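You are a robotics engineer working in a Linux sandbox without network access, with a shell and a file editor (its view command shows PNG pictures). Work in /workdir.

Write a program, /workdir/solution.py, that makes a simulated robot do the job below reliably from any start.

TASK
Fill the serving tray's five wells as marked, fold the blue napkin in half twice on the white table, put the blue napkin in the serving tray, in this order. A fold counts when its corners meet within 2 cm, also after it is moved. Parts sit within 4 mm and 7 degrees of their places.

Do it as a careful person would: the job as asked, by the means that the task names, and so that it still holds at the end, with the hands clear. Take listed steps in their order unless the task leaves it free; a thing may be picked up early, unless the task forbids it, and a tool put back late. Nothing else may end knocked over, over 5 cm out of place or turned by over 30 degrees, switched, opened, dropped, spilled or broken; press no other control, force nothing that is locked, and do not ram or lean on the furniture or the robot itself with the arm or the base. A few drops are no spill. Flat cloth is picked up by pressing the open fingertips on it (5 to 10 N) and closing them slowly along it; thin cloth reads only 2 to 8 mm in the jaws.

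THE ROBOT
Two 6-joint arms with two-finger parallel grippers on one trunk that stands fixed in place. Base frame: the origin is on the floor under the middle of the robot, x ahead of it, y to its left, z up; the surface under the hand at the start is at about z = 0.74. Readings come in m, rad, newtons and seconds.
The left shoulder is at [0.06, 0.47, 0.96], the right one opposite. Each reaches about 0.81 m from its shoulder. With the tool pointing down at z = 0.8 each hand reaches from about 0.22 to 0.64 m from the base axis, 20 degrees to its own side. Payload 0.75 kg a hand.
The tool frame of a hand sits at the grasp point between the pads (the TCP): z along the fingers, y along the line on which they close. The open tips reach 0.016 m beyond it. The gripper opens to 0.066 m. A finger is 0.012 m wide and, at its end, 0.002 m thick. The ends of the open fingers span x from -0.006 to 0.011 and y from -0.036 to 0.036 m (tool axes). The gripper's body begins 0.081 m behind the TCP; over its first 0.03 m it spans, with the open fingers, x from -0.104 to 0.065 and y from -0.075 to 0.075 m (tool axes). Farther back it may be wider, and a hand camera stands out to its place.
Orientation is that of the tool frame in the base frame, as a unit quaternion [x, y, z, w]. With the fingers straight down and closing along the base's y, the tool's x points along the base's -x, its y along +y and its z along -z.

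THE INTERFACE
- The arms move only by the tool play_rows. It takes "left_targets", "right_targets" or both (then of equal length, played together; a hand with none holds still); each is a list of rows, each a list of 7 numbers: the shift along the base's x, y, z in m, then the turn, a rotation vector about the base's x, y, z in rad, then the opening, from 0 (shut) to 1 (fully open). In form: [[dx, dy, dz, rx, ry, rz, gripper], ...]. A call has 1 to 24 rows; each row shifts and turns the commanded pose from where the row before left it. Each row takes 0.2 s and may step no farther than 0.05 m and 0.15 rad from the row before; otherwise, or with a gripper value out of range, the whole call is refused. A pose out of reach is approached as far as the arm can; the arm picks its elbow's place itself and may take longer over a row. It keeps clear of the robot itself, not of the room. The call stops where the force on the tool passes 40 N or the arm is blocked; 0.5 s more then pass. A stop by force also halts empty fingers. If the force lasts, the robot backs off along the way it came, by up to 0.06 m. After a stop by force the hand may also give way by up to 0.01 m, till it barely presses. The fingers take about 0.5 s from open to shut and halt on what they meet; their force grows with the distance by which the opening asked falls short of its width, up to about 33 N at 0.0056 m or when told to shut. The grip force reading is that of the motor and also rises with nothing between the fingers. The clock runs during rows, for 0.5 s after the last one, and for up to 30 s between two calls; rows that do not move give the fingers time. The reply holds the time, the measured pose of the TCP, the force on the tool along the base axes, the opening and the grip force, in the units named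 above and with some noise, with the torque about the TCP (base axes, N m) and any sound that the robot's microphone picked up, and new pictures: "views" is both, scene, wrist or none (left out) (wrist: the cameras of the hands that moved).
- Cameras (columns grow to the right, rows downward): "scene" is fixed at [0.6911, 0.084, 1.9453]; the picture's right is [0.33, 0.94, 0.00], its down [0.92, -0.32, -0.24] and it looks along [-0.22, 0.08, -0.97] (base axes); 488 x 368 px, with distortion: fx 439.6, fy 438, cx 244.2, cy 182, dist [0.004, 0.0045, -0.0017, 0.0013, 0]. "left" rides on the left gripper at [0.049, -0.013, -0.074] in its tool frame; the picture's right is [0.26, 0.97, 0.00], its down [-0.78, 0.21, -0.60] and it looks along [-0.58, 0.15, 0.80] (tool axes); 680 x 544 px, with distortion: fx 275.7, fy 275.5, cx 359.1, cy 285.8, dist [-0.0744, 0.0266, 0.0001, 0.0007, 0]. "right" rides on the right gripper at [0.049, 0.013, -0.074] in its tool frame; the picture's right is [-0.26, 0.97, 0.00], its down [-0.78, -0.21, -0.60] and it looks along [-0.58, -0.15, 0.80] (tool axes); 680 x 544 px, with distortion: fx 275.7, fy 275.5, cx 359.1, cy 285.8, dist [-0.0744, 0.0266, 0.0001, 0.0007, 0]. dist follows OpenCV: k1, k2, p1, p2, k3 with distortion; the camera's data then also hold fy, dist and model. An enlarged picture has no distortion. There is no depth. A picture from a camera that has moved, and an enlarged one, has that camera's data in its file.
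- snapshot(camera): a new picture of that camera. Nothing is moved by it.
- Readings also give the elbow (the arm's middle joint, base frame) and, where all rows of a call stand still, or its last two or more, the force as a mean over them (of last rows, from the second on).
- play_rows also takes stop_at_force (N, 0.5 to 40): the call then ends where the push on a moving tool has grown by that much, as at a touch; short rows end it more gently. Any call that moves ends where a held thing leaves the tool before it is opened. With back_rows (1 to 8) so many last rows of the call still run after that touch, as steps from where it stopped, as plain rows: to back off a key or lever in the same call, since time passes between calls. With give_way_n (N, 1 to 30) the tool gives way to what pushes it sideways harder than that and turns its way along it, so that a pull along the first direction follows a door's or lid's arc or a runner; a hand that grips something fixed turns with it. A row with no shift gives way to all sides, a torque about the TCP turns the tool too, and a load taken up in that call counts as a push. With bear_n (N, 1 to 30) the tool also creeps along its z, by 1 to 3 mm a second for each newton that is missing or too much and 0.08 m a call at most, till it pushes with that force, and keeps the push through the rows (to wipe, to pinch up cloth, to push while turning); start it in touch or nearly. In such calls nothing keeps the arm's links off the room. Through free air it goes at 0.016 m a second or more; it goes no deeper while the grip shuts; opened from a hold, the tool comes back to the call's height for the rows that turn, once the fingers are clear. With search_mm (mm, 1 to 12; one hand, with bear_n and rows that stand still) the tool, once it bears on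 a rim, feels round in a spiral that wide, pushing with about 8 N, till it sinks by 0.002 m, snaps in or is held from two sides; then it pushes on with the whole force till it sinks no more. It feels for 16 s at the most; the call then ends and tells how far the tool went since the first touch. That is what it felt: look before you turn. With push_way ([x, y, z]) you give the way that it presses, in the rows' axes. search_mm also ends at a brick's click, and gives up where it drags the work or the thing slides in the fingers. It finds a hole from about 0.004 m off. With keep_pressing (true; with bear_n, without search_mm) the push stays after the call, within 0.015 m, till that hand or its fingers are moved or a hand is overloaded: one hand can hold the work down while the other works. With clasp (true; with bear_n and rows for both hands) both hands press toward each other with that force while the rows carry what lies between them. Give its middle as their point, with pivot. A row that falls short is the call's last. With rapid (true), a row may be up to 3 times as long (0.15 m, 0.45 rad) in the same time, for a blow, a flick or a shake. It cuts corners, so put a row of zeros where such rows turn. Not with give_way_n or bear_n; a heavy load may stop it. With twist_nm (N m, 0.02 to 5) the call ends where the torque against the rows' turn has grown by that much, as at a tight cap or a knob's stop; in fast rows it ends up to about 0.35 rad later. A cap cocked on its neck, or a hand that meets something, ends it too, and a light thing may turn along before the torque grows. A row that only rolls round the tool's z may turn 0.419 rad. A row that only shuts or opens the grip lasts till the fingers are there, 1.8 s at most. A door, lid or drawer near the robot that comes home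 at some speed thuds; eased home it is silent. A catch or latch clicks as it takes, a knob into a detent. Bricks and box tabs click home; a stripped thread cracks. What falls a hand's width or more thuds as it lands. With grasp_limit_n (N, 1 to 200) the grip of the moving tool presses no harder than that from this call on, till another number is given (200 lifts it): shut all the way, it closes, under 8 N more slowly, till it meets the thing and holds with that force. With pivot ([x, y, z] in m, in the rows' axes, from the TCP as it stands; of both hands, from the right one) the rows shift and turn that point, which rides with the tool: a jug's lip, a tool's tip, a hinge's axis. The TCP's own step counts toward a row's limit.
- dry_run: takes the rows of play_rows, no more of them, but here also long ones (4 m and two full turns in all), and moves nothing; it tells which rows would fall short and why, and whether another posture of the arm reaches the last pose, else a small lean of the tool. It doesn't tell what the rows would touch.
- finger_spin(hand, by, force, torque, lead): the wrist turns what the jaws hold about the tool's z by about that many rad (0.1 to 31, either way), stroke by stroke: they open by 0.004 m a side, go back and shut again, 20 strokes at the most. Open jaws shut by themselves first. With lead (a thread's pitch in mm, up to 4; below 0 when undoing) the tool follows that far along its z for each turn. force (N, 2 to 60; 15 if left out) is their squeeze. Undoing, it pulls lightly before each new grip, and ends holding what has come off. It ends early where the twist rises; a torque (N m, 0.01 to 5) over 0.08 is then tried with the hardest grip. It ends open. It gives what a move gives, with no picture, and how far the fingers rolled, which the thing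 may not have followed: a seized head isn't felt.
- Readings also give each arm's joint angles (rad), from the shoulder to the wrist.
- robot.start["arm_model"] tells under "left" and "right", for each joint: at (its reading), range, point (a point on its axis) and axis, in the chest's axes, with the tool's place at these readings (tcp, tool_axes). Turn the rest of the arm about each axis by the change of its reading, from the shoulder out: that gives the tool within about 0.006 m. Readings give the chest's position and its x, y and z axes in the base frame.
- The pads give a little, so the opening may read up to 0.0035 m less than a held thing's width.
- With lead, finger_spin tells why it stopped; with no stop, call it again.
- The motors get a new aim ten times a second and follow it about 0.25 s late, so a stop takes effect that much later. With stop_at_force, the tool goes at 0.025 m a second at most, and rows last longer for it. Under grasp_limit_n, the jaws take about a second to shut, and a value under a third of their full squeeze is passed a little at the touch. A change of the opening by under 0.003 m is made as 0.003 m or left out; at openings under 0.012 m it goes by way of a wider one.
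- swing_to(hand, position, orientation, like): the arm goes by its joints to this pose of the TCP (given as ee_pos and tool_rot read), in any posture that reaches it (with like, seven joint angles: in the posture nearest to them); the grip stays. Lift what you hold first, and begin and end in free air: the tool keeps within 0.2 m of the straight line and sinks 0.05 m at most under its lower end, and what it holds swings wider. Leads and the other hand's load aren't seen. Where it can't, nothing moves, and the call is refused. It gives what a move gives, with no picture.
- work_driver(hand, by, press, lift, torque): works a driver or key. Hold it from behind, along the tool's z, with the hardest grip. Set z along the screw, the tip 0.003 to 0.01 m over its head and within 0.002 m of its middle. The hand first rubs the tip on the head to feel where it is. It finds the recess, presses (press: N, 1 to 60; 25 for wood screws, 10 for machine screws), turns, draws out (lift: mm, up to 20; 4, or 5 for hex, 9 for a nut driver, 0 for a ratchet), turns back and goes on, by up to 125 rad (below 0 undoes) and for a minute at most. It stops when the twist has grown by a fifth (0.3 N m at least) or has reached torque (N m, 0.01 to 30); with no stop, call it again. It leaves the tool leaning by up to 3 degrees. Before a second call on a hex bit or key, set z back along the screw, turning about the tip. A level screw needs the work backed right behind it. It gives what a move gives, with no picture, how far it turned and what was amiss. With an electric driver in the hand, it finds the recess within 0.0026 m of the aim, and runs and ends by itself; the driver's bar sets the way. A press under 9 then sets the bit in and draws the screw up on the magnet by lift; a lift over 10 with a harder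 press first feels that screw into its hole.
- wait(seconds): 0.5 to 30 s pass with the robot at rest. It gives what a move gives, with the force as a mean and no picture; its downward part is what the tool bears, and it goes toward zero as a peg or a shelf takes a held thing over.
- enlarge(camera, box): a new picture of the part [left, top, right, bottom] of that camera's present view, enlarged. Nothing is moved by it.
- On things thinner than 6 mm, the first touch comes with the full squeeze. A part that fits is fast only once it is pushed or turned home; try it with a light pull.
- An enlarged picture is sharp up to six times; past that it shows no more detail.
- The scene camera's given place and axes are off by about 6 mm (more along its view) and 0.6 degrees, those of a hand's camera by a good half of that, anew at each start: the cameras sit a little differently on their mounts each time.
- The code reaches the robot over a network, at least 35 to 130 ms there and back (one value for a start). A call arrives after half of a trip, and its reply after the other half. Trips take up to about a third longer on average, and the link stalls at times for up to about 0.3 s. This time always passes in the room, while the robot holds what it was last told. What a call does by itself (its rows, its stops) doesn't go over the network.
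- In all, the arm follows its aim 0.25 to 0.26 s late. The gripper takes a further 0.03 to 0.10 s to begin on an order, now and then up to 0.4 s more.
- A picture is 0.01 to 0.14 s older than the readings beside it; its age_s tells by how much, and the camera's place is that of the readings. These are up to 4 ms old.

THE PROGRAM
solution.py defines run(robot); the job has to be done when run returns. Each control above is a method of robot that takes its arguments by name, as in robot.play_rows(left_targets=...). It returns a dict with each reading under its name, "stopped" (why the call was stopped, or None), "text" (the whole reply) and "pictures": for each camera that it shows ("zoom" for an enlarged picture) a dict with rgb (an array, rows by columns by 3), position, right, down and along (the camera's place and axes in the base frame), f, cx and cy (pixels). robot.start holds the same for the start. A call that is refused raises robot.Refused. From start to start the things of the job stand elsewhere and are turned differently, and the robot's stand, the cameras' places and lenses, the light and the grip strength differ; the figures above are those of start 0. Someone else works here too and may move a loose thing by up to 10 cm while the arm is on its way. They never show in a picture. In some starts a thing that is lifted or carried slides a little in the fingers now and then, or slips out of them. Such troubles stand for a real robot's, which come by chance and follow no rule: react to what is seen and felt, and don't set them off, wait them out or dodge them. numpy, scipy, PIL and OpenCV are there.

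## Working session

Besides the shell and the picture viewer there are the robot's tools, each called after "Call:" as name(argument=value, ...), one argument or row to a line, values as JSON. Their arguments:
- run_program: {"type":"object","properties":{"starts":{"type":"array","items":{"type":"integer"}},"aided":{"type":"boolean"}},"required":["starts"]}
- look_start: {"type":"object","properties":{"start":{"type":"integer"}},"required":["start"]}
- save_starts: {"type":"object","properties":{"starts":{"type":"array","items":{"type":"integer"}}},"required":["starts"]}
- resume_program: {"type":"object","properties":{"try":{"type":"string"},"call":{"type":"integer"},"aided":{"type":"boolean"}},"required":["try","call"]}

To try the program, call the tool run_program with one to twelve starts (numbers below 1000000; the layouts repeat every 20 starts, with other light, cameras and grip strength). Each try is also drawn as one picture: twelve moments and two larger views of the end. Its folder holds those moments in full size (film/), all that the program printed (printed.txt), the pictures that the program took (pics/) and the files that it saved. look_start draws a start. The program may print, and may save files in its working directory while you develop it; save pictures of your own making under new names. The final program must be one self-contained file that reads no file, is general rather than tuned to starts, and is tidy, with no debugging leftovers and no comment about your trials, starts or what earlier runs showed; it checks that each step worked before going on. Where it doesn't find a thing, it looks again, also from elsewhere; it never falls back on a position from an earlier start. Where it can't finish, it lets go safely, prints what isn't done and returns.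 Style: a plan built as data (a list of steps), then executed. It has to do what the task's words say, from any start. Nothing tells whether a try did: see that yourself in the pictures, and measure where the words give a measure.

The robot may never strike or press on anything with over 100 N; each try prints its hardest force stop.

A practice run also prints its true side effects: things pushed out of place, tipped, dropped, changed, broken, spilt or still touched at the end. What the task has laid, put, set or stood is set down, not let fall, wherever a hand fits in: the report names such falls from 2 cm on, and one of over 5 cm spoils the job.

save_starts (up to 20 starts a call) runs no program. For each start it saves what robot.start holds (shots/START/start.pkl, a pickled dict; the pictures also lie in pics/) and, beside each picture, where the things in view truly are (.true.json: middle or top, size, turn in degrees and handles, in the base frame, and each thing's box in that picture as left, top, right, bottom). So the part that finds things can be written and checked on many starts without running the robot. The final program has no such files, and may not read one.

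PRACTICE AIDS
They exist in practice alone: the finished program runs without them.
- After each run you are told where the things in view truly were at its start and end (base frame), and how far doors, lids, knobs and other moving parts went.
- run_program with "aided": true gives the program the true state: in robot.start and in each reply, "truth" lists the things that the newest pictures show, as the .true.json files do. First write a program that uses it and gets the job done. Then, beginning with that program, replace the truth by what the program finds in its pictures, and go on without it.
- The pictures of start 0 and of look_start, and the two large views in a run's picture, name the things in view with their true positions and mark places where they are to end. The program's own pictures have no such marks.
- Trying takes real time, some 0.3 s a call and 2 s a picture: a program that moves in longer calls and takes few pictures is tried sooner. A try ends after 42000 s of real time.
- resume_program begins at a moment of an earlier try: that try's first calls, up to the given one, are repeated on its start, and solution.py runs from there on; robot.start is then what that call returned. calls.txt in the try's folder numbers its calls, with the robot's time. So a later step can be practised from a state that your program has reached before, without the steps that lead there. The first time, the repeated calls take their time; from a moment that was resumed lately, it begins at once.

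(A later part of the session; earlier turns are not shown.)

```bash
cd /workdir && cat src/b_arm.py
```

```text
# ---------------------------------------------------------------- the arms

FULL_OPENING = 0.066
TIP = np.array([0.0035, 0.0, 0.016])
FINGER_OUTLINE = np.array([[0.01593, 0.01748, -0.02], [0.00856, 0.0005, 0.01757],
                           [-0.00134, 0.00007, 0.01647], [-0.02433, 0.00638, -0.048]])
FINGER_LOOK = (1.0, 0.9, 0.9, 0.0)
MOVING_JOINTS = [0, 1, 3, 4, 5, 6]
LONGEST_SPAN = 0.586


class Trouble(Exception):
    """A step did not work out."""


def finger_outlines(width):
    return [(FINGER_OUTLINE + [0, width / 2, 0]) * [1, side, 1] for side in (-1, 1)]


def finger_edges(width):
    edges = Edges()
    for outline in finger_outlines(width):
        for index, count in enumerate((14, 5, 20)):
            ends = outline[index:index + 2]
            edges += Edges.line(*(ends if outline[0, 1] > 0 else ends[::-1]), FINGER_LOOK, count)
    return edges


class Arm:
    """One arm: its kinematics, and what the pictures have shown of how its tool truly lies.

    The error of the readings is put down to offsets of the six joints, of the tool on the wrist, and of the whole arm
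    in the scene camera's frame. Each fitted hand picture refines these offsets.
    """

    SPREAD = np.r_[0.012, 0.012, 0.015, 0.03, 0.025, 0.04, [0.001] * 3, 0.004, 0.004, 0.01, 0.015, 0.015, 0.002, 0.012]
    UNEXPLAINED = np.r_[[0.001] * 3, [0.003] * 3]

    def __init__(self, name, start):
        self.name, self.hand = name, 1 if name == "right" else -1
        model = start["arm_model"][name]
        chest = pose(start["chest position"], np.array(start["chest axes"]).T)
        self.joint_points = apply(chest, np.array(model["point"])[MOVING_JOINTS])
        self.joint_axes = unit(np.array(model["axis"])[MOVING_JOINTS] @ chest[:3, :3].T)
        self.rest_angles = np.array(model["at"])[MOVING_JOINTS]
        self.limits = np.array(model["range"])[MOVING_JOINTS]
        self.rest_tool = chest @ pose(model["tcp"], Rotation.from_matrix(np.array(model["tool_axes"]).T).as_matrix())
        self.shoulder = self.joint_points[1]
        self.wrist = apply(inverse(self.rest_tool), self.joint_points[4])
        self.offsets = np.zeros(len(self.SPREAD))
        self.covariance = np.diag(self.SPREAD ** 2)
        self.extra = np.zeros(6)
        self.read(start)
        self.senses = np.zeros(6)
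        self.restart(self.reading)
        self.opening = min(self.width, FULL_OPENING)
        self.mount = inverse(self.reading) @ View(start["pictures"][name]).camera
        self.mount_share = 0.5

    def read(self, reply):
        name = self.name
        self.reading = pose(reply[name + "_ee_pos"], Rotation.from_quat(reply[name + "_tool_rot"]).as_matrix())
        self.angles = np.array(reply[name + "_joint angles"])[MOVING_JOINTS]
        self.width = reply[name + "_width"]
        self.force = np.array(reply.get(name + "_mean force", reply[name + "_contact_force"]))
        self.torque = np.array(reply[name + "_wrist_torque"])

    def restart(self, command):
        """Takes note that the robot holds this command and has come to rest."""
        self.command, self.aim, self.trim = command, self.reading, np.zeros(6)

    def correct(self):
        """Takes what the arm has fallen short of its aim as something to make up for in the next short moves."""
        self.trim, self.aim = self.trim + gap(self.reading, self.aim), self.reading

    def lead(self, angles):
        """How far the command has to be ahead of the reading to make up for weight and for the joints' friction."""
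        tool, slopes = self.kinematics(angles)
        lever = -slopes[2] - np.cross(slopes[3:].T, tool[:3, :3] @ self.wrist)[:, 2]
        sag = [0, 3.02 * lever[1] - 0.23, 0.98 * lever[2] + 0.21, 0, 0.04 - 2.24 * slopes[2, 4], 0]
        slack = np.array([0.25, 0.03 + 1.46 * lever[1], 0.47, 0.12, 0.08, 0.32])
        return slopes @ np.radians(0.9 * slack * self.senses - sag)

    def rows(self, plan, plain):
        """The rows of play_rows for a list of readings with their openings, and the command after each of them.

        Plain rows keep the lead as it is. A row that moves the fingers gets a small shift, or it would wait for them.
        """
        rows, commands, aim, angles, opening = [], [self.command], self.aim, self.angles_for(self.aim), self.opening
        for reading, width in plan:
            if plain:
                command = nudged(reading, gap(self.aim, self.command))
            else:
                before, angles = angles, self.angles_for(reading)
                self.senses = np.clip(self.senses + wrap(angles - before) / 0.001, -1, 1)
                self.trim *= np.exp(-np.linalg.norm(gap(aim, reading)[:3]) / 0.1)
                command = nudged(reading, self.lead(angles) + self.trim)
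            step = gap(commands[-1], command)
            if len(plan) > 2 and width != opening and np.linalg.norm(step[:2]) < 0.00095:
                step[:2] += unit(reading[:2, 0]) * np.copysign(0.001, step[:2] @ reading[:2, 0])
            step /= max(1.0, np.linalg.norm(step[:3]) / 0.0495, np.linalg.norm(step[3:]) / 0.148)
            rows.append([*step.tolist(), float(np.clip(width / FULL_OPENING, 0, 1))])
            commands.append(nudged(commands[-1], step))
            aim, opening = reading, width
        return rows, commands[1:]

    def kinematics(self, angles):
        """The tool's pose at these joint angles, and how it moves with each of them."""
        frame, axes, points = np.eye(4), [], []
        for axis, point, change in zip(self.joint_axes, self.joint_points, angles - self.rest_angles):
            axes.append(frame[:3, :3] @ axis)
            points.append(apply(frame, point))
            rotation = cv2.Rodrigues(axis * change)[0]
            frame = frame @ pose(point - rotation @ point, rotation)
        tool = frame @ self.rest_tool
        return tool, np.r_[np.cross(axes, tool[:3, 3] - points).T, np.transpose(axes)]

    def angles_for(self, tool, wrist=None):
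        """The joint angles that give this pose, with the elbow up and the wrist bent down (1), up (-1) or as it is."""
        reach = apply(tool, self.wrist) - self.shoulder
        rest_reach = self.joint_points[4] - self.shoulder
        swing = wrap(heading(reach) - heading(rest_reach)) * self.joint_axes[0, 2]
        angles = np.r_[self.rest_angles[0] + swing, 0.3, 1.6, 0.0, 1.2, 0.0]
        angles[5] = turn_vector(tool[:3, :3] @ self.kinematics(angles)[0][:3, :3].T) @ self.kinematics(angles)[1][3:, 5]
        for _ in range(14):
            reached, slopes = self.kinematics(angles)
            step = np.linalg.solve(slopes.T @ slopes + 1e-5 * np.eye(6), slopes.T @ gap(reached, tool))
            angles = angles + step / max(1.0, 2.5 * abs(step).max())
            if abs(step).max() < 1e-3:
                break
        if angles[4] * (wrist or self.angles[4]) < 0:
            angles[3:] = angles[3:] * [1, -1, 1] + [np.pi, 0, np.pi]
        return np.r_[angles[:3], wrap(angles[3:])]

    def wrist_way(self, angles, wrist_angles, tips):
        """Readings that take the fingertips through these points while the wrist's joints turn evenly to these angles."""
        angles, way = angles.copy(), []
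        for tip, wrist in zip(tips, np.linspace(angles[3:], wrist_angles, len(tips) + 1)[1:]):
            angles[3:] = wrist
            for _ in range(6):
                tool, slopes = self.kinematics(angles)
                moves = slopes[:3, :3] + np.cross(slopes[3:, :3].T, tool[:3, :3] @ TIP).T
                angles[:3] += np.linalg.solve(moves.T @ moves + 1e-5 * np.eye(3), moves.T @ (tip - apply(tool, TIP)))
            way.append(self.kinematics(angles)[0])
        return way

    def span(self, tool):
        """How far the arm is stretched; a wrist below the shoulder counts for more, as the shoulder nears its stop."""
        reach = apply(tool, self.wrist) - self.shoulder - self.shift
        return np.linalg.norm(reach) + 0.28 * max(0.0, -reach[2])

    @property
    def shift(self):
        """Where the base's origin lies by the scene camera's reckoning."""
        return self.offsets[12:15]

    def bearing(self, point):
        return heading(point - self.shoulder)

    def reaches(self, tool, spare=0.0):
        if self.span(tool) > LONGEST_SPAN - spare:
            return False
        angles = self.angles_for(tool)
        return bool((angles > self.limits[:, 0] + 0.12).all() and (angles < self.limits[:, 1] - 0.12).all())

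    def leaning(self, tool, axis=None, spare=0.0):
        """This pose, leant about the fingertips (and about the axis, if given) just enough to be in reach."""
        tip = apply(tool, TIP)
        axis = np.cross(UP, level(self.bearing(tip))) if axis is None else axis
        options = [nudged(tool, np.r_[0, 0, 0, axis * angle * way], tip)
                   for angle in np.arange(0, 1.0, 0.01) for way in (1, -1)]
        fitting = [option for option in options if self.span(option) <= LONGEST_SPAN - spare]
        return fitting[0] if fitting else min(options, key=self.span)

    def effects(self, reading, angles):
        """How each of the offsets shifts and turns the tool."""
        axes = np.kron(np.eye(2), reading[:3, :3])
        about_up = np.r_[np.cross(UP, reading[:3, 3] - [0.5, 0.1, 0]), UP]
        return np.c_[self.kinematics(angles)[1], axes, np.eye(6)[:, :3], about_up]

    @property
    def tool(self):
        """Where the tool truly is."""
        return nudged(self.reading, self.effects(self.reading, self.angles) @ self.offsets + self.extra)

    @property
    def aim_tool(self):
        """Where the tool would truly be, had it reached its aim."""
        return nudged(self.tool, gap(self.reading, self.aim))

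    def reading_for(self, tool, wrist=None):
        """The reading at which the tool truly has this pose."""
        error = self.effects(tool, self.angles_for(tool, wrist)) @ self.offsets + self.extra
        return nudged(tool, -error)

    def find_mount(self, view):
        """Finds where the hand camera sits on the tool from the outline of the fingers."""
        edges = finger_edges(self.width)
        across, along = np.arange(-0.010, 0.0101, 0.0014), np.arange(-0.018, 0.0181, 0.003)
        shifts = grid(across, across, along) @ self.mount[:3, :3].T
        rough = best_camera(view, edges, self.mount, np.zeros(3), np.c_[shifts, 0 * shifts], 4)
        spread = np.r_[[0.006] * 3, [0.005] * 3]
        fit = Fit(view, lambda x: edges, lambda x: nudged(self.mount, x * spread), gap(self.mount, rough) / spread)
        if fit.share > self.mount_share and fit.count > 40:
            self.mount, self.mount_share = nudged(self.mount, fit.x * spread), fit.share

    def view(self, picture):
        """A hand picture with the camera's true pose as far as known, and the fingers marked as hiding the rest."""
        view = View(picture)
        if self.mount_share < 0.75 and self.width > 0.06:
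            self.find_mount(view)
        view.camera = self.tool @ self.mount
        for back, tip, far_tip, root in finger_outlines(self.width):
            outline = np.r_[np.linspace(tip + 1.8 * (back - tip), tip, 8),
                            np.linspace(far_tip, far_tip + 1.3 * (root - far_tip), 8)]
            pixels = view.project(outline, self.mount)
            border = view.size[0] * (tip[1] > 0)
            rest = [[pixels[-1, 0], 2 * view.size[1]], [border, 2 * view.size[1]], [border, pixels[0, 1]]]
            cv2.fillPoly(view.hidden, [np.r_[pixels, rest].astype(np.int32)], 1)
        view.hidden = cv2.dilate(view.hidden, np.ones((5, 5)))
        return view

    def take_bearings(self, view, edges_from, loose=0.0, least=50):
        """Refines the offsets from known edges in a hand picture; edges_from(eye) gives those seen from there.

        The thing with these edges may have slid by about the distance loose. Returns how it has moved, or None if
        the edges are not found.
        """
        effects = self.effects(self.reading, self.angles)
        root = np.linalg.cholesky(self.covariance)
        expected = effects @ self.offsets
        tool = nudged(self.reading, expected)
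        slides = loose * np.eye(6)[:, [0, 1, 5]] * [1, 1, 3]
        steps = np.c_[effects @ root, np.diag(self.UNEXPLAINED), slides]
        camera, guess = tool @ self.mount, np.zeros(steps.shape[1])
        edges = edges_from(camera[:3, 3])
        doubt = np.linalg.norm(steps, axis=1)
        rough = camera
        if doubt[3:].max() > 0.02 or doubt[:3].max() > 0.006:
            shifts, turns = np.arange(-0.036, 0.0361, 0.006), np.arange(-0.12, 0.121, 0.03)
            rough = best_camera(view, edges, camera, tool[:3, 3], grid(shifts, shifts, [0], [0], [0], turns), 5)
        if doubt[3:].max() > 0.012 or doubt[:3].max() > 0.003:
            shifts, turns = np.array([-0.005, 0, 0.005]), np.arange(-0.03, 0.031, 0.015)
            rough = best_camera(view, edges, rough, tool[:3, 3], grid(shifts, shifts, shifts, turns, turns, turns), 3)
            guess = np.linalg.pinv(steps) @ gap(tool, rough @ inverse(self.mount))
        fit = Fit(view, lambda x: edges, lambda x: nudged(self.reading, expected + steps @ x) @ self.mount, guess)
        note("bearings", self.name, fit.count, round(fit.share, 2), round(np.linalg.norm(fit.x), 1), 1e3 * (steps @ fit.x), 1e3 * fit.x[-3:] * loose)
        if fit.count < least or fit.share < 0.55 or np.linalg.norm(fit.x) > 6:
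            return None
        size = len(self.offsets)
        self.offsets = self.offsets + root @ fit.x[:size]
        self.covariance = root @ fit.covariance[:size, :size] @ root.T + np.diag((0.01 * self.SPREAD) ** 2)
        self.extra = self.UNEXPLAINED * fit.x[size:size + 6]
        view.camera = self.tool @ self.mount
        return nudged(np.eye(4), -slides @ fit.x[-3:], self.tool[:3, 3])


def between(start, end, share):
    return nudged(start, share * gap(start, end))


def straight(start, end, step):
    """Poses from after start up to end, no farther apart than step."""
    way = gap(start, end)
    count = int(max(1, np.ceil(np.linalg.norm(way[:3]) / step), np.ceil(np.linalg.norm(way[3:]) / 0.14)))
    return [nudged(start, way * (index + 1) / count) for index in range(count)]


def raised(tool, height):
    return pose(tool[:3, 3] + UP * height, tool)


def tip_at(point, axes):
    """The tool pose that puts the middle between the fingertips at this point."""
    return pose(point - axes[:3, :3] @ TIP, axes)


class Body:
    """The robot: moves its arms to true poses and takes its pictures."""

    def __init__(self, robot):
        self.robot = robot
        self.arms = {name: Arm(name, robot.start) for name in HANDS}
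        self.left, self.right = self.arms["left"], self.arms["right"]
        self.overview = View(robot.start["pictures"]["scene"])
        self.scene_shift = np.zeros(3)
        self.pictures = {}
        for arm in self.arms.values():
            arm.view(robot.start["pictures"][arm.name])

    def play(self, ways, openings=None, **options):
        """Plays a list of readings for each arm, a row each; returns why the arms stopped early, if they did.

        An arm's opening is one number, reached gradually, or a list with one for each row. Where an arm falls a
        little short of a row, the remaining rows are played all the same.
        """
        count = max(len(way) for way in ways.values())
        plans = {}
        for arm, way in ways.items():
            opening = (openings or {}).get(arm, arm.opening)
            widths = opening if np.ndim(opening) else np.linspace(arm.opening, opening, count + 1)[1:]
            plans[arm] = list(zip(way + way[-1:] * (count - len(way)), widths))
        done = 0
        while done < count:
            last = min(done + 24, count)
            parts = {arm: arm.rows(plan[done:last], "bear_n" in options) for arm, plan in plans.items()}
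            reply = self.robot.play_rows(**{arm.name + "_targets": rows for arm, (rows, _) in parts.items()},
                                         **{key: options[key] for key in options if last == count or key != "views"})
            short = re.search(r"out of reach.*?row (\d+)", reply["text"])
            played = int(short.group(1)) if short else last - done
            done += played
            self.pictures = reply["pictures"]
            for arm in self.arms.values():
                arm.read(reply)
            for arm, plan in plans.items():
                (arm.aim, arm.opening), arm.command = plan[done - 1], parts[arm][1][played - 1]
            trace(self, reply, plans)
            astray = max(np.linalg.norm(gap(arm.reading, arm.aim)[:3]) for arm in plans)
            for arm in plans:
                if reply["stopped"] or "bear_n" in options or f"{arm.name} hand out of" in reply["text"]:
                    arm.restart(arm.reading)
            if reply["stopped"]:
                return reply["stopped"]
            if short and astray > 0.04:
                raise Trouble("a pose is out of the arm's reach")
        return None

    def route(self, arm, tools, step):
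        """Readings that lead through these true poses; a wide turn goes the way round that the wrist allows."""
        way = [arm.aim]
        for tool in tools:
            ends = way[-1], arm.reading_for(tool)
            if np.linalg.norm(gap(*ends)[3:]) > 0.5:
                halfway = arm.kinematics(np.mean([arm.angles_for(end) for end in ends], 0))[0]
                if np.linalg.norm(gap(halfway, between(*ends, 0.5))[3:]) > 1.2:
                    way += straight(way[-1], pose(between(*ends, 0.5)[:3, 3], halfway), step)
            way += straight(way[-1], ends[1], step)
        return way[1:]

    def move(self, goals, openings=None, step=0.04, rest=0, **options):
        """Moves each arm through its true pose or list of them; the arms start together."""
        ways = {arm: self.route(arm, goal if isinstance(goal, list) else [goal], step) for arm, goal in goals.items()}
        return self.play({arm: way + way[-1:] * rest for arm, way in ways.items()}, openings, **options)

    def swing(self, arm, reading, wrist):
        """Goes by the joints to a reading, with the wrist bent down (1) or up (-1)."""
        angles = arm.angles_for(reading, wrist)
        arm.senses = np.clip(arm.senses + (angles - arm.angles) / 0.001, -1, 1)
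        command = nudged(reading, arm.lead(angles))
        reply = self.robot.swing_to(hand=arm.name, position=command[:3, 3].tolist(),
                                    orientation=Rotation.from_matrix(command[:3, :3]).as_quat().tolist(),
                                    like=np.insert(angles, 2, 0.0).tolist())
        self.pictures = {}
        arm.read(reply)
        arm.aim = reading
        trace(self, reply, [arm])
        arm.restart(arm.reading if reply["stopped"] else command)
        if reply["stopped"] or arm.angles[4] * wrist < 0:
            raise Trouble("the wrist did not turn over")

    def bend(self, arm, tool, wrist, **options):
        """Goes to a true pose with the wrist bent the other way, by rows that lead through the straight wrist."""
        ends = arm.angles_for(arm.aim), arm.angles_for(arm.reading_for(tool, wrist), wrist)
        poses = [arm.kinematics(ends[0] + share * (ends[1] - ends[0]))[0] for share in np.linspace(0, 1, 41)]
        lengths = np.array([gap(*pair) for pair in zip(poses, poses[1:])]).reshape(-1, 2, 3)
        count = int(np.ceil(40 * (np.linalg.norm(lengths, axis=2) / [0.025, 0.12]).max()))
        way = [arm.kinematics(ends[0] + share * (ends[1] - ends[0]))[0] for share in np.linspace(0, 1, count + 1)[1:]]
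        self.play({arm: way + way[-1:]}, **options)
        note("bend", np.degrees(ends[0]), np.degrees(ends[1]), np.degrees(arm.angles), count)
        return arm.angles[4] * wrist > 0

    def grip(self, openings, rows=1, **options):
        return self.play({arm: [arm.aim] * rows for arm in openings}, openings, **options)

    def travel(self, goals, openings=None, **options):
        """Moves through free air and notes how far each arm fell short."""
        stopped = self.move(goals, openings, rest=1, **options)
        if stopped:
            raise Trouble(f"an arm was stopped on its way ({stopped})")
        for arm in goals:
            arm.correct()

    def settle(self, goals, within=0.0015, tries=3):
        """Brings the arms to their true poses despite the joints' friction."""
        for _ in range(tries):
            self.travel(goals)
            goals = {arm: goal for arm, goal in goals.items() if np.linalg.norm(gap(arm.tool, goal)[:3]) > within}
            if not goals:
                break

    def hand_view(self, arm):
        """What the hand camera shows now."""
        if arm.name not in self.pictures:
            self.pictures.update(self.robot.snapshot(camera=arm.name)["pictures"])
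        return arm.view(self.pictures[arm.name])

    def scene_view(self, points=None):
        """A new picture from the scene camera, enlarged round the points if there are any."""
        if points is None:
            view = View(self.robot.snapshot(camera="scene")["pictures"]["scene"])
        else:
            pixels = self.overview.project(points)
            low = np.clip(pixels.min(0), 0, self.overview.size - 20)
            high = np.clip(pixels.max(0), low + 20, self.overview.size)
            view = View(self.robot.enlarge(camera="scene", box=[int(v) for v in (*low, *high)])["pictures"]["zoom"])
        view.camera[:3, 3] += self.scene_shift
        return view
```

```bash
cd /workdir && cat src/d_tray_see.py
```

```text
# ---------------------------------------------------------------- seeing the tray and its parts

# The tray's frame lies on the table under its middle, with x along the row of wells and y toward that row.
TRAY_HALF = np.array([0.1495, 0.165])
BLOCK_Y, BLOCK_TOP, RIM_TOP, FLOOR_TOP, WELL_FLOOR = 0.075, 0.032, 0.0242, 0.006, 0.018
WELL_Y, LABEL_Y, LABEL_HALF = 0.1283, 0.087, np.array([0.02235, 0.00776])
BAY_MIDDLE, BAY_HALF = np.array([0.0, -0.0415, FLOOR_TOP]), np.array([0.141, 0.115])
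TRAY_BOXES = np.array([[[-0.15, 0.073, 0], [0.15, 0.165, BLOCK_TOP]], [[-0.15, -0.165, 0], [0.15, -0.156, RIM_TOP]],
                       [[-0.15, -0.165, 0], [-0.141, 0.075, RIM_TOP]], [[0.141, -0.165, 0], [0.15, 0.075, RIM_TOP]],
                       [[-1, -1, -1], [1, 1, FLOOR_TOP]]])
WELL_LOOK, SIDE_LOOK = (0.45, 0.5, 0.5, 0.0), (0.5, 0.75, 0.9, 0.5)
CORNER_SIGNS = np.array([[-1, -1], [1, -1], [1, 1], [-1, 1]])

# A part's top is a bright ring, or a disc where its wall is 0; hue is log(red / green) and log(blue / green) there.
# It is held depth below its top. Its well lies behind the label with its name, which has the given look.
Part = namedtuple("Part", "name radius height wall hue contrast depth well_x well_radius label")
GLASS = Part("juice glass", 0.028, 0.080, 0.0024, (0.05, 0.0), 0.1, 0.012, -0.11246, 0.02733, (-0.46, -0.77, -0.91, 0.4))
DIP = Part("dip pot", 0.025, 0.046, 0.003, (-0.4, -0.3), 0.3, 0.005, -0.04316, 0.02436, (0.09, -0.54, -0.36, 0.25))
BUTTER = Part("butter pot", 0.0215, 0.042, 0.003, (0.15, -0.9), 0.3, 0.005, 0.02012, 0.02084, (-0.64, -0.76, -0.15, 0.35))
SALT = Part("salt shaker", 0.013, 0.0535, 0.0, (0.03, 0.0), 0.4, 0.011, 0.07341, 0.01531, (-0.69, -0.91, -1.03, 0.45))
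PEPPER = Part("pepper shaker", 0.013, 0.0535, 0.0, (0.03, 0.0), 0.4, 0.011, 0.12135, 0.01518, (0.6, 0.43, 0.3, 0.0))
PARTS = (BUTTER, DIP, SALT, PEPPER, GLASS)
LEAST_MATCH = 0.3


def ring(count):
    angles = np.arange(count) * 2 * np.pi / count
    return np.stack([np.cos(angles), np.sin(angles), 0 * angles], 1)


def tray_edges(eye):
    """The tray's edges as seen from this point, all in the tray's frame."""
    edges = Edges()
    for part in PARTS:
        edges += Edges.circle([part.well_x, WELL_Y, BLOCK_TOP], part.well_radius, WELL_LOOK, 24)
        corners = np.c_[[part.well_x, LABEL_Y] + CORNER_SIGNS * LABEL_HALF, [BLOCK_TOP] * 4]
        for index, count in enumerate((11, 4, 11, 4)):
            edges += Edges.line(corners[index], corners[(index + 1) % 4], part.label, count)
    x, y = TRAY_HALF
    corners = np.array([[-x, -y], [x, -y], [x, BLOCK_Y], [x, y], [-x, y], [-x, BLOCK_Y]])
    for start, end in zip(corners, np.roll(corners, -1, 0)):
        facing = np.cross([*(end - start), 0], UP)[:2] @ (eye[:2] - start) > 0
        height = 0 if facing else BLOCK_TOP if min(start[1], end[1]) >= BLOCK_Y else RIM_TOP
        edges += Edges.line([*start, height], [*end, height], SIDE_LOOK, int(np.linalg.norm(end - start) / 0.008))
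    return edges


def spot_tray(view):
    """The tray's frame, roughly: where its brown shape and its two coloured labels match the picture best."""
    plan = Map(view, (0.0, -0.6), (1.1, 0.85), TABLE_Z + RIM_TOP, 0.005)
    red, green, blue = np.moveaxis(np.log(plan.shade + 0.03), -1, 0)
    brown = np.clip((red - blue - 0.15) / 0.15, 0, 1) * (green < -0.6) * (red > green)
    layers = np.dstack([brown, blue > -0.4, green - red > 0.25, (green - blue > 0.5) & (green > -0.8)]).astype(np.float32)
    offsets = np.arange(-48, 49) * plan.cell
    options = []
    for yaw in np.radians(np.arange(0, 360, 4)):
        local = (grid(offsets, offsets, [0]) @ turn(UP * yaw)).reshape(len(offsets), len(offsets), 3)[..., :2]
        beyond = (abs(local) - TRAY_HALF).max(-1)
        labels = [(abs(local - [part.well_x, LABEL_Y]) < LABEL_HALF + 0.002).all(-1) for part in (DIP, BUTTER)]
        shapes = [beyond < 0, (beyond > 0) & (beyond < 0.02), *labels]
        template = np.dstack([shape * weight / shape.sum() for shape, weight in zip(shapes, (3, 1, 0.6, 0.6))])
        _, score, _, cell = cv2.minMaxLoc(cv2.matchTemplate(layers, template.astype(np.float32), cv2.TM_CCORR))
        options.append((score, yaw, plan.place(np.add(cell, 48))[0]))
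    _, yaw, middle = max(options, key=lambda option: option[0])
    return flat(middle, yaw)


def fit_tray(view, frame):
    """The tray's frame from a rough one, and how far the scene camera has to be moved for its size to be right.

    None if the tray is not there.
    """
    camera = inverse(frame) @ view.camera
    edges, shifts = tray_edges(camera[:3, 3]), np.arange(-0.018, 0.0181, 0.003)
    rough = best_camera(view, edges, camera, np.zeros(3), grid(shifts, shifts, [0], [0], [0], 4 * shifts), 3)
    steps = np.c_[np.eye(6)[:, [0, 1, 5]] * [0.01, 0.01, 0.05], np.r_[0.015 * unit(rough[:3, 3]), 0, 0, 0]]
    fit = Fit(view, lambda x: edges, lambda x: nudged(rough, steps @ x, np.zeros(3)), np.zeros(4), (5, 3, 3))
    note("tray fit", fit.count, round(fit.share, 2), 1e3 * steps @ fit.x)
    if fit.share < 0.45:
        return None
    frame = view.camera @ inverse(nudged(rough, steps[:, :3] @ fit.x[:3], np.zeros(3)))
    return frame, frame[:3, :3] @ steps[:3, 3] * fit.x[3]


def top_match(view, part, frame, steps, width):
    """How well the picture shows the part's top after each of these steps from the frame at its middle; 1 is best."""
    radii = part.radius + np.array([width, -width, width - part.wall, -width - part.wall][:4 if part.wall else 2])
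    circles = (radii[:, None, None] * ring(36)).reshape(-1, 3) @ frame[:3, :3].T
    points = frame[:3, 3] + steps[:, None, :3] + circles + np.cross(steps[:, None, 3:], circles)
    pixels = view.project(points).reshape(len(steps), len(radii), -1, 2)
    colours = np.log(view.colour(pixels) + 8)
    hues = colours[:, 1, :, ::2] - colours[:, 1, :, 1:2]
    light = colours[..., 1:].mean(-1) if part.hue[1] > -0.1 else colours[..., 1]
    rises = [light[:, 1] - light[:, 0]] + ([light[:, 2] - light[:, 3]] if part.wall else [])
    rise = np.mean([np.maximum(np.tanh(rise / part.contrast), -0.4) for rise in rises], 0)
    seen = view.sees(pixels[:, 0])
    return (rise * np.exp(-((hues - part.hue) ** 2).sum(-1) / 0.3) * seen).sum(1) / np.maximum(seen.sum(1), 22)


def refine_top(view, part, frame, ways, reach):
    """The frame of the part's top, sought up to reach along each of the ways (steps of length 1), and its match."""
    for spacing, width in ((0.0015, 0.0014), (0.0005, 0.001), (0.00017, 0.0008)):
        offsets = spacing * np.arange(-round(reach / spacing), round(reach / spacing) + 1)
        steps = grid(*[offsets] * len(ways)) @ ways
        scores = top_match(view, part, frame, steps, width)
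        frame, reach = nudged(frame, steps[scores.argmax()]), spacing
    return frame, scores.max()


def side_light(views, part, top):
    """How light the part's side is, from the pictures that show it."""
    lights, weights = [], []
    for view in views:
        eye = view.camera[:3, 3] - top[:3, 3]
        pixels = view.project(top[:3, 3] + part.radius * level(heading(eye)) - np.outer(np.linspace(0.02, 0.04, 6), UP))
        lights.append(view.colour(pixels)[:, 2].mean() / view.white)
        weights.append(view.sees(pixels).all() * np.clip(np.linalg.norm(eye[:2]) - part.radius, 0, 0.4 * eye[2]) / eye[2])
    return np.average(lights, weights=np.square(weights) + 1e-9)


def spot_parts(view, parts, middle, reach, height, taken):
    """The frames of these parts' tops where they stand at this height, apart from the places that are taken."""
    offsets = np.arange(-reach, reach, 0.002)
    found = {}
    for part in parts:
        frame, steps = pose([*middle[:2], height + part.height]), grid(offsets, offsets, [0], [0], [0], [0])
        for other, top in {**taken, **found}.items():
            steps = steps[np.linalg.norm((frame[:3, 3] + steps[:, :3] - top[:3, 3])[:, :2], axis=1)
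                          > 0.9 * (part.radius + other.radius)]
        scores = np.concatenate([top_match(view, part, frame, chunk, 0.0015) for chunk in np.array_split(steps, 20)])
        top, score = refine_top(view, part, nudged(frame, steps[scores.argmax()]), np.eye(6)[:2], 0.003)
        note("spotted", part.name, round(score, 2), 1e3 * top[:3, 3])
        if score > LEAST_MATCH:
            found[part] = top
    return found
```

```bash
cd /workdir && cat src/e_fill.py; cat dev/e15.py; cat src/z_dev.py
```

```text
# ---------------------------------------------------------------- filling the wells

DOWN = [0, 0, -1]
PAD = np.array([0.0025, 0.0, 0.0])
CRUISE_Z = TABLE_Z + 0.138
PARKS = {"left": ([0.24, 0.56, 1.0], [0.12, 0.70, 1.0]), "right": ([0.24, -0.50, 1.0], [0.12, -0.66, 1.0])}
ROBOT_PLATE = np.array([[[-0.3, -0.7, 0.0], [0.19, 0.7, 0.84]]])
HAND_BOXES = np.array([[[-0.026, -0.076, -0.098], [0.026, 0.076, -0.068]], [[-0.106, -0.023, -0.135], [-0.03, 0.023, -0.092]],
                       [[0.02, -0.03, -0.088], [0.066, 0.03, -0.062]], [[-0.03, -0.03, -0.23], [0.03, 0.03, -0.098]]])
HAND_POINTS = np.concatenate([grid(*np.linspace(low, high, 5).T) for low, high in HAND_BOXES])


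def hand_points(opening):
    """Points on the hand, in the tool's frame."""
    fingers = [(x, side * (opening / 2 + 0.003 + 0.34 * back), TIP[2] - back) for back in np.arange(0, 0.085, 0.007)
               for x in np.linspace(-0.002 - 0.35 * back, 0.009 + 0.2 * back, 3) for side in (-1, 1)]
    return np.r_[HAND_POINTS, fingers]


def box_distance(points, boxes):
    beyond = np.maximum(boxes[:, 0] - points[:, None], points[:, None] - boxes[:, 1])
    return np.linalg.norm(np.maximum(beyond, 0), axis=2).min()


def cruising(arm, tool):
    """This pose, raised if need be till the hand clears all that stands on the table."""
    return arm.leaning(raised(tool, max(0.0, CRUISE_Z - tool[2, 3])), spare=0.008)


def park(body, arms, place=0):
    """Takes the hands out of the scene camera's way."""
    body.travel({arm: [cruising(arm, arm.tool), pose(PARKS[arm.name][place], pointing_down(-0.3 * arm.hand))] for arm in arms})


class Tray:
    """Where the tray stands and where the top of each part is; the parts' frames are kept in the tray's frame."""

    def __init__(self):
        self.frame, self.tops, self.seated = np.eye(4), {}, set()

    def top(self, part):
        return self.frame @ self.tops[part]

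    def seat(self, part):
        """Where the part's top is when it stands in its well."""
        return self.frame @ pose([part.well_x, WELL_Y, WELL_FLOOR + part.height])

    def is_seated(self, view, part):
        top, match = refine_top(view, part, self.seat(part), np.eye(6)[:2], 0.006)
        note("seated?", part.name, round(match, 2), 1e3 * gap(self.seat(part), top)[:2])
        return match > LEAST_MATCH and np.linalg.norm(gap(self.seat(part), top)[:2]) < 0.004

    def put(self, part, top):
        self.tops[part] = inverse(self.frame) @ top

    def survey(self, body):
        """Finds the tray and its parts from above, with the arms parked elsewhere if something is missing."""
        for place in range(2):
            park(body, body.arms.values(), place)
            rough = spot_tray(body.scene_view())
            view = body.scene_view(apply(rough, np.c_[CORNER_SIGNS * (TRAY_HALF + 0.04), np.zeros(4)]))
            found = fit_tray(view, rough)
            if found is None:
                continue
            self.frame, shift = found
            body.scene_shift += shift
            view.camera[:3, 3] += shift
            tops = {part: self.seat(part) for part in PARTS if self.is_seated(view, part)}
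            self.seated = set(tops)
            for reach, height in ((0.17, FLOOR_TOP), (0.28, 0.0)):
                missing = [part for part in PARTS if part not in tops]
                tops.update(spot_parts(view, missing, apply(self.frame, BAY_MIDDLE), reach, TABLE_Z + height, tops))
            self.tops = {part: inverse(self.frame) @ top for part, top in tops.items()}
            if len(tops) == len(PARTS):
                break
        if not self.tops:
            raise Trouble("the tray and its parts are not in sight")
        return view

    def look(self, body, arm, loose=0.001):
        """The hand camera's picture, placed by the tray's edges in it; None if they are not where they should be."""
        view = body.hand_view(arm)
        for part in self.tops:
            ends = [apply(self.top(part), part.radius * ring(12) - UP * depth) for depth in (0, part.height)]
            cv2.fillConvexPoly(view.hidden, cv2.convexHull(view.project(np.concatenate(ends)).astype(np.int32)), 1)
        for slide in (loose, 0.004):
            moved = arm.take_bearings(view, lambda eye: tray_edges(apply(inverse(self.frame), eye)).moved(self.frame), slide, 25)
            if moved is not None:
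                self.frame = moved @ self.frame
                return body.hand_view(arm)
        return None

    def clearance(self, points, apart=None):
        """How near these points come to the tray, the robot's plate and the parts other than apart."""
        local = apply(inverse(self.frame), points)
        distances = [box_distance(local, TRAY_BOXES), box_distance(points, ROBOT_PLATE)]
        for part, top in self.tops.items():
            if part != apart:
                beyond = np.c_[np.linalg.norm(local[:, :2] - top[:2, 3], axis=1) - part.radius, local[:, 2] - top[2, 3]]
                distances.append(np.linalg.norm(np.maximum(beyond, 0), axis=1).min())
        return min(distances)


def get_bearings(body, tray):
    """Finds the tray and the parts, learns how the left hand truly lies, and tells the two shakers apart."""
    arm, views = body.left, [tray.survey(body)]
    for turned, aside in ((-0.7, 0.03), (0.7, -0.03), (0.0, 0.06), (-1.4, -0.06)):
        middle = tray.frame[:3, 3] + UP * 0.165
        yaw = arm.bearing(middle) + turned
        over = arm.leaning(pose(middle + aside * np.cross(UP, level(arm.bearing(middle))), pointing_down(yaw)), spare=0.03)
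        body.travel({arm: over}, {arm: FULL_OPENING}, views="wrist")
        views += filter(None, [tray.look(body, arm)])
        if len(views) > 2:
            break
    if len(views) < 2:
        raise Trouble("the left hand's camera does not find the tray")
    loose = [part for part in (PEPPER, SALT) if part in tray.tops and part not in tray.seated]
    lights = sorted((side_light(views, part, tray.top(part)), index) for index, part in enumerate(loose))
    note("shakers", lights)
    if len(loose) == 2:
        tray.tops[PEPPER], tray.tops[SALT] = [tray.tops[loose[index]] for _, index in lights]
    elif loose and not tray.seated & {PEPPER, SALT}:
        tray.tops[SALT if lights[0][0] > 0.24 else PEPPER] = tray.tops.pop(loose[0])


def holding(part, top, axes):
    """The tool's pose when it holds the part whose top is there."""
    return pose(top[:3, 3] - UP * part.depth - axes[:3, :3] @ PAD, axes)


def wide_opening(part):
    return min(FULL_OPENING, 2 * part.radius + 0.022)


def choose_grips(arm, tray, part):
    """The tool's axes for taking the part and for seating it: equally leant, in reach, clear, and with a good view."""
    landmarks = apply(tray.frame, tray_edges(UP).points)

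    def options(top, lean, opening):
        for yaw in np.radians(np.arange(0, 360, 12)):
            tool = holding(part, top, pointing_down(yaw, lean))
            if not arm.reaches(tool, 0.012):
                continue
            room = tray.clearance(apply(tool, hand_points(opening)), part)
            seen = apply(inverse(tool @ arm.mount), landmarks)
            in_view = (abs(seen[:, 0]) < 1.1 * seen[:, 2]) & (abs(seen[:, 1] + 0.6 * seen[:, 2]) < 0.4 * seen[:, 2])
            if room > 0.002:
                yield 0.008 / min(room, 0.014) + 20 / (in_view.sum() + 8), arm.angles_for(tool)[5], tool

    choices = []
    for lean in np.radians([0, 8, -8, 16, -16, 22, -22, 28, -28, 33, -33, 38, -38, 43, -43]):
        if choices and min(choice[0] for choice in choices) < 1.4 + 1.5 * abs(lean):
            break
        places = list(options(tray.seat(part), lean, 2 * part.radius + 0.008))
        for cost, roll, pick in options(tray.top(part), lean, wide_opening(part)) if places else ():
            choices += [(cost + more + 1.5 * abs(lean) + 0.2 * abs(end - roll) + 0.05 * abs(roll - arm.angles[5]), pick, place)
                        for more, end, place in places if abs(end - roll) < 2.2]
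    if not choices:
        raise Trouble(f"there is no room to hold the {part.name}")
    cost, pick, place = min(choices, key=lambda choice: choice[0])
    note("grips", part.name, round(cost, 2), "lean", np.degrees(np.arccos(-pick[2, 2])).round(), np.sign(pick[2, 0]), np.degrees([arm.angles_for(t)[5] for t in (pick, place)]),
         "room", round(1e3 * tray.clearance(apply(pick, hand_points(wide_opening(part))), part)), round(1e3 * tray.clearance(apply(place, hand_points(2 * part.radius + 0.008)), part)))
    return pick, place


def take_part(body, tray, part, axes):
    """Grips the part where it stands; returns the frame of its top in the tool's frame, or None if that failed."""
    arm = body.left

    def over(height):
        return raised(holding(part, tray.top(part), axes), height + part.depth + TIP[2])

    def sight(reach):
        view = tray.look(body, arm)
        top, match = (None, 0) if view is None else refine_top(view, part, tray.top(part), np.eye(6)[:2], reach)
        if match > LEAST_MATCH:
            note("sighted", part.name, round(match, 2), 1e3 * gap(tray.top(part), top)[:2], 1e3 * gap(holding(part, top, axes), arm.tool)[:3])
            tray.put(part, top)
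        return match > LEAST_MATCH

    body.travel({arm: [cruising(arm, arm.tool), cruising(arm, over(0.02)), over(0.02)]}, {arm: wide_opening(part)}, views="wrist")
    if not sight(0.015):
        return None
    body.travel({arm: over(0.006)}, views="wrist")
    if not sight(0.005):
        return None
    goal = holding(part, tray.top(part), axes)
    if not body.move({arm: [over(0.003), goal]}, step=0.012, rest=1) and arm.tool[2, 3] < goal[2, 3] + 0.005:
        body.grip({arm: 0.0}, rows=2, views="wrist")
        if abs(arm.width - 2 * part.radius + 0.001) < 0.005 and sight(0.005):
            return inverse(arm.tool) @ tray.top(part)
        body.grip({arm: wide_opening(part)})
    body.move({arm: raised(arm.tool, 0.04)}, step=0.02)
    return None


def carry_way(arm, tray, part, held, goal):
    """The lowest way to the goal on which the hand and the part in it clear the other things."""
    foot = apply(held, np.concatenate([part.radius * ring(12) - UP * share * part.height for share in (0.5, 1)]))
    points = np.r_[hand_points(arm.width), foot]
    for height in np.arange(goal[2, 3], goal[2, 3] + 0.09, 0.008):
        ends = [raised(tool, max(0.0, height - tool[2, 3])) for tool in (arm.tool, goal)]
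        if min(tray.clearance(apply(tool, points), part) for tool in straight(*ends, 0.01)[:-1] or ends) > 0.012:
            break
    return [*ends, goal]


def seat_part(body, tray, part, held, axes):
    """Lowers the held part into its well and lets go; False if it has left the hand or will not go in."""
    arm = body.left

    def goal(height):
        """The tool's pose with the part upright over its well and its foot this high above the rim."""
        top = pose(tray.seat(part)[:3, 3] + UP * (BLOCK_TOP - WELL_FLOOR + height), axes[:3, :3] @ held[:3, :3])
        tilt = np.cross(top[:3, 2], UP)
        return nudged(top, np.r_[0, 0, 0, tilt]) @ inverse(held)

    def foot_offset():
        """Looks at the tray and at the part, which may have slid; gives its foot's place from the rim's middle."""
        nonlocal held
        tray.put(part, arm.tool @ held)
        view = tray.look(body, arm) or body.hand_view(arm)
        top, across = arm.tool @ held, arm.tool[:3, 1]
        ways = np.array([[*np.cross(across, UP), 0, 0, 0], [*UP, 0, 0, 0], [0, 0, 0, *(20 * across)]])
        slid, match = refine_top(view, part, top, ways, 0.009)
        same = top_match(view, part, top, np.zeros((1, 6)), 0.0008)[0]
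        if match > max(LEAST_MATCH, same + 0.15):
            held = inverse(arm.tool) @ slid
        offset = apply(arm.tool @ held, -UP * part.height) - apply(tray.frame, [part.well_x, WELL_Y, BLOCK_TOP])
        note("foot", part.name, 1e3 * offset, "match", round(same, 2), round(match, 2), 1e3 * gap(top, slid))
        return offset

    body.travel({arm: carry_way(arm, tray, part, held, goal(0.018))}, step=0.03, views="wrist")
    for _ in range(4):
        for height in (0.011, 0.007, 0.004, 0.003, 0.003, 0.003):
            if arm.width < part.radius:
                return False
            offset = foot_offset()
            if height < 0.005 and np.linalg.norm(offset[:2]) < 0.0007:
                break
            body.travel({arm: goal(height)}, views="wrist")
        body.move({arm: goal(-0.008)}, step=0.004, rest=1, views="wrist")
        if foot_offset()[2] < -0.0035:
            body.move({arm: goal(WELL_FLOOR - BLOCK_TOP - 0.0015)}, step=0.004, rest=1, views="wrist")
            foot_offset()
            body.grip({arm: 2 * part.radius + 0.008}, rows=2)
            body.travel({arm: raised(arm.aim_tool, 0.045)}, step=0.015, views="wrist")
            tray.put(part, tray.seat(part))
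            return tray.is_seated(tray.look(body, arm) or body.hand_view(arm), part)
        body.travel({arm: goal(0.016)}, step=0.012, views="wrist")
    raise Trouble(f"the {part.name} does not go into its well")


def fill_well(body, tray, part):
    """Takes the part to its well; if it is not where it was seen, or is lost on the way, it is sought again."""
    for attempt in range(4):
        if attempt:
            get_bearings(body, tray)
        if part in tray.tops and part not in tray.seated:
            pick, place = choose_grips(body.left, tray, part)
            held = take_part(body, tray, part, pick)
            if held is not None and seat_part(body, tray, part, held, place):
                tray.seated.add(part)
        if part in tray.seated:
            return
    raise Trouble(f"the {part.name} is not in its well")
def run(robot):
    try: trial(robot)
    except Trouble as t: say("TROUBLE", t)
    except Exception:
        import traceback; say("CRASH", traceback.format_exc())
        if LOG is None: raise
def trial(robot):
    body = Body(Spy(robot)); tray = Tray()
    get_bearings(body, tray)
    for part in PARTS:
        say("PART", part.name); fill_well(body, tray, part)
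    tray.survey(body); say("SEATED", len(tray.seated))


# ---- development aids
import time, os, pickle
np.set_printoptions(precision=1, suppress=True, linewidth=200)
T0 = time.time()
CALLS = [0]
TRUTH = {}
LOG = open("log.txt", "w") if "runs" in os.getcwd() else None
def say(*a): print(*a, file=LOG, flush=True)
def note(*a): say("   ", *a)
def trace(body, reply, plans):
    odd = [l for l in reply["text"].split("\n") if not l.startswith(("left_", "right_", "chest", "t:")) and "joints allow" not in l]
    o = f'[{CALLS[0]}] t={reply["t"]:.1f} ({time.time()-T0:.0f})'
    for arm in plans: o += f' | {arm.name[0]} {1e3*arm.tool[:3,3]} e{1e3*gap(arm.aim,arm.reading)[:3]} F{arm.force.round()} w{1e3*arm.width:.1f}'
    say(o, *odd, reply["stopped"] or "")
class Spy:
    def __init__(s, robot):
        s._r = robot; s.start = robot.start; s.Refused = robot.Refused; s.log = [("start", {}, robot.start)]; s._see(robot.start)
    def _see(s, r):
        seen = set()
        for t in r.get("truth") or []:
            if t["name"] not in seen: TRUTH[t["name"]] = t; seen.add(t["name"])
    def __getattr__(s, name):
        def call(**k):
            r = getattr(s._r, name)(**k); CALLS[0] += 1; s._see(r)
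            if LOG: pickle.dump((name, k, {a: b for a, b in r.items() if a != "pictures"}), open("calls.pkl", "ab"))
            return r
        return call
def nap(tag=""):
    t = TRUTH.get("blue napkin")
    if t is None: return
    c = np.array(t["own_corners"]); d = lambda i, j: round(1e3 * np.linalg.norm(c[i] - c[j]))
    say("    NAPKIN", tag, (1e3 * c).round().astype(int).tolist(), t["top_z"], t["lies_open"], "d03 d12 d01 d23 d02 d13", d(0, 3), d(1, 2), d(0, 1), d(2, 3), d(0, 2), d(1, 3)); return c
def start_number():
    import re
    return int(re.search(r"start(\d+)", os.getcwd()).group(1))
```

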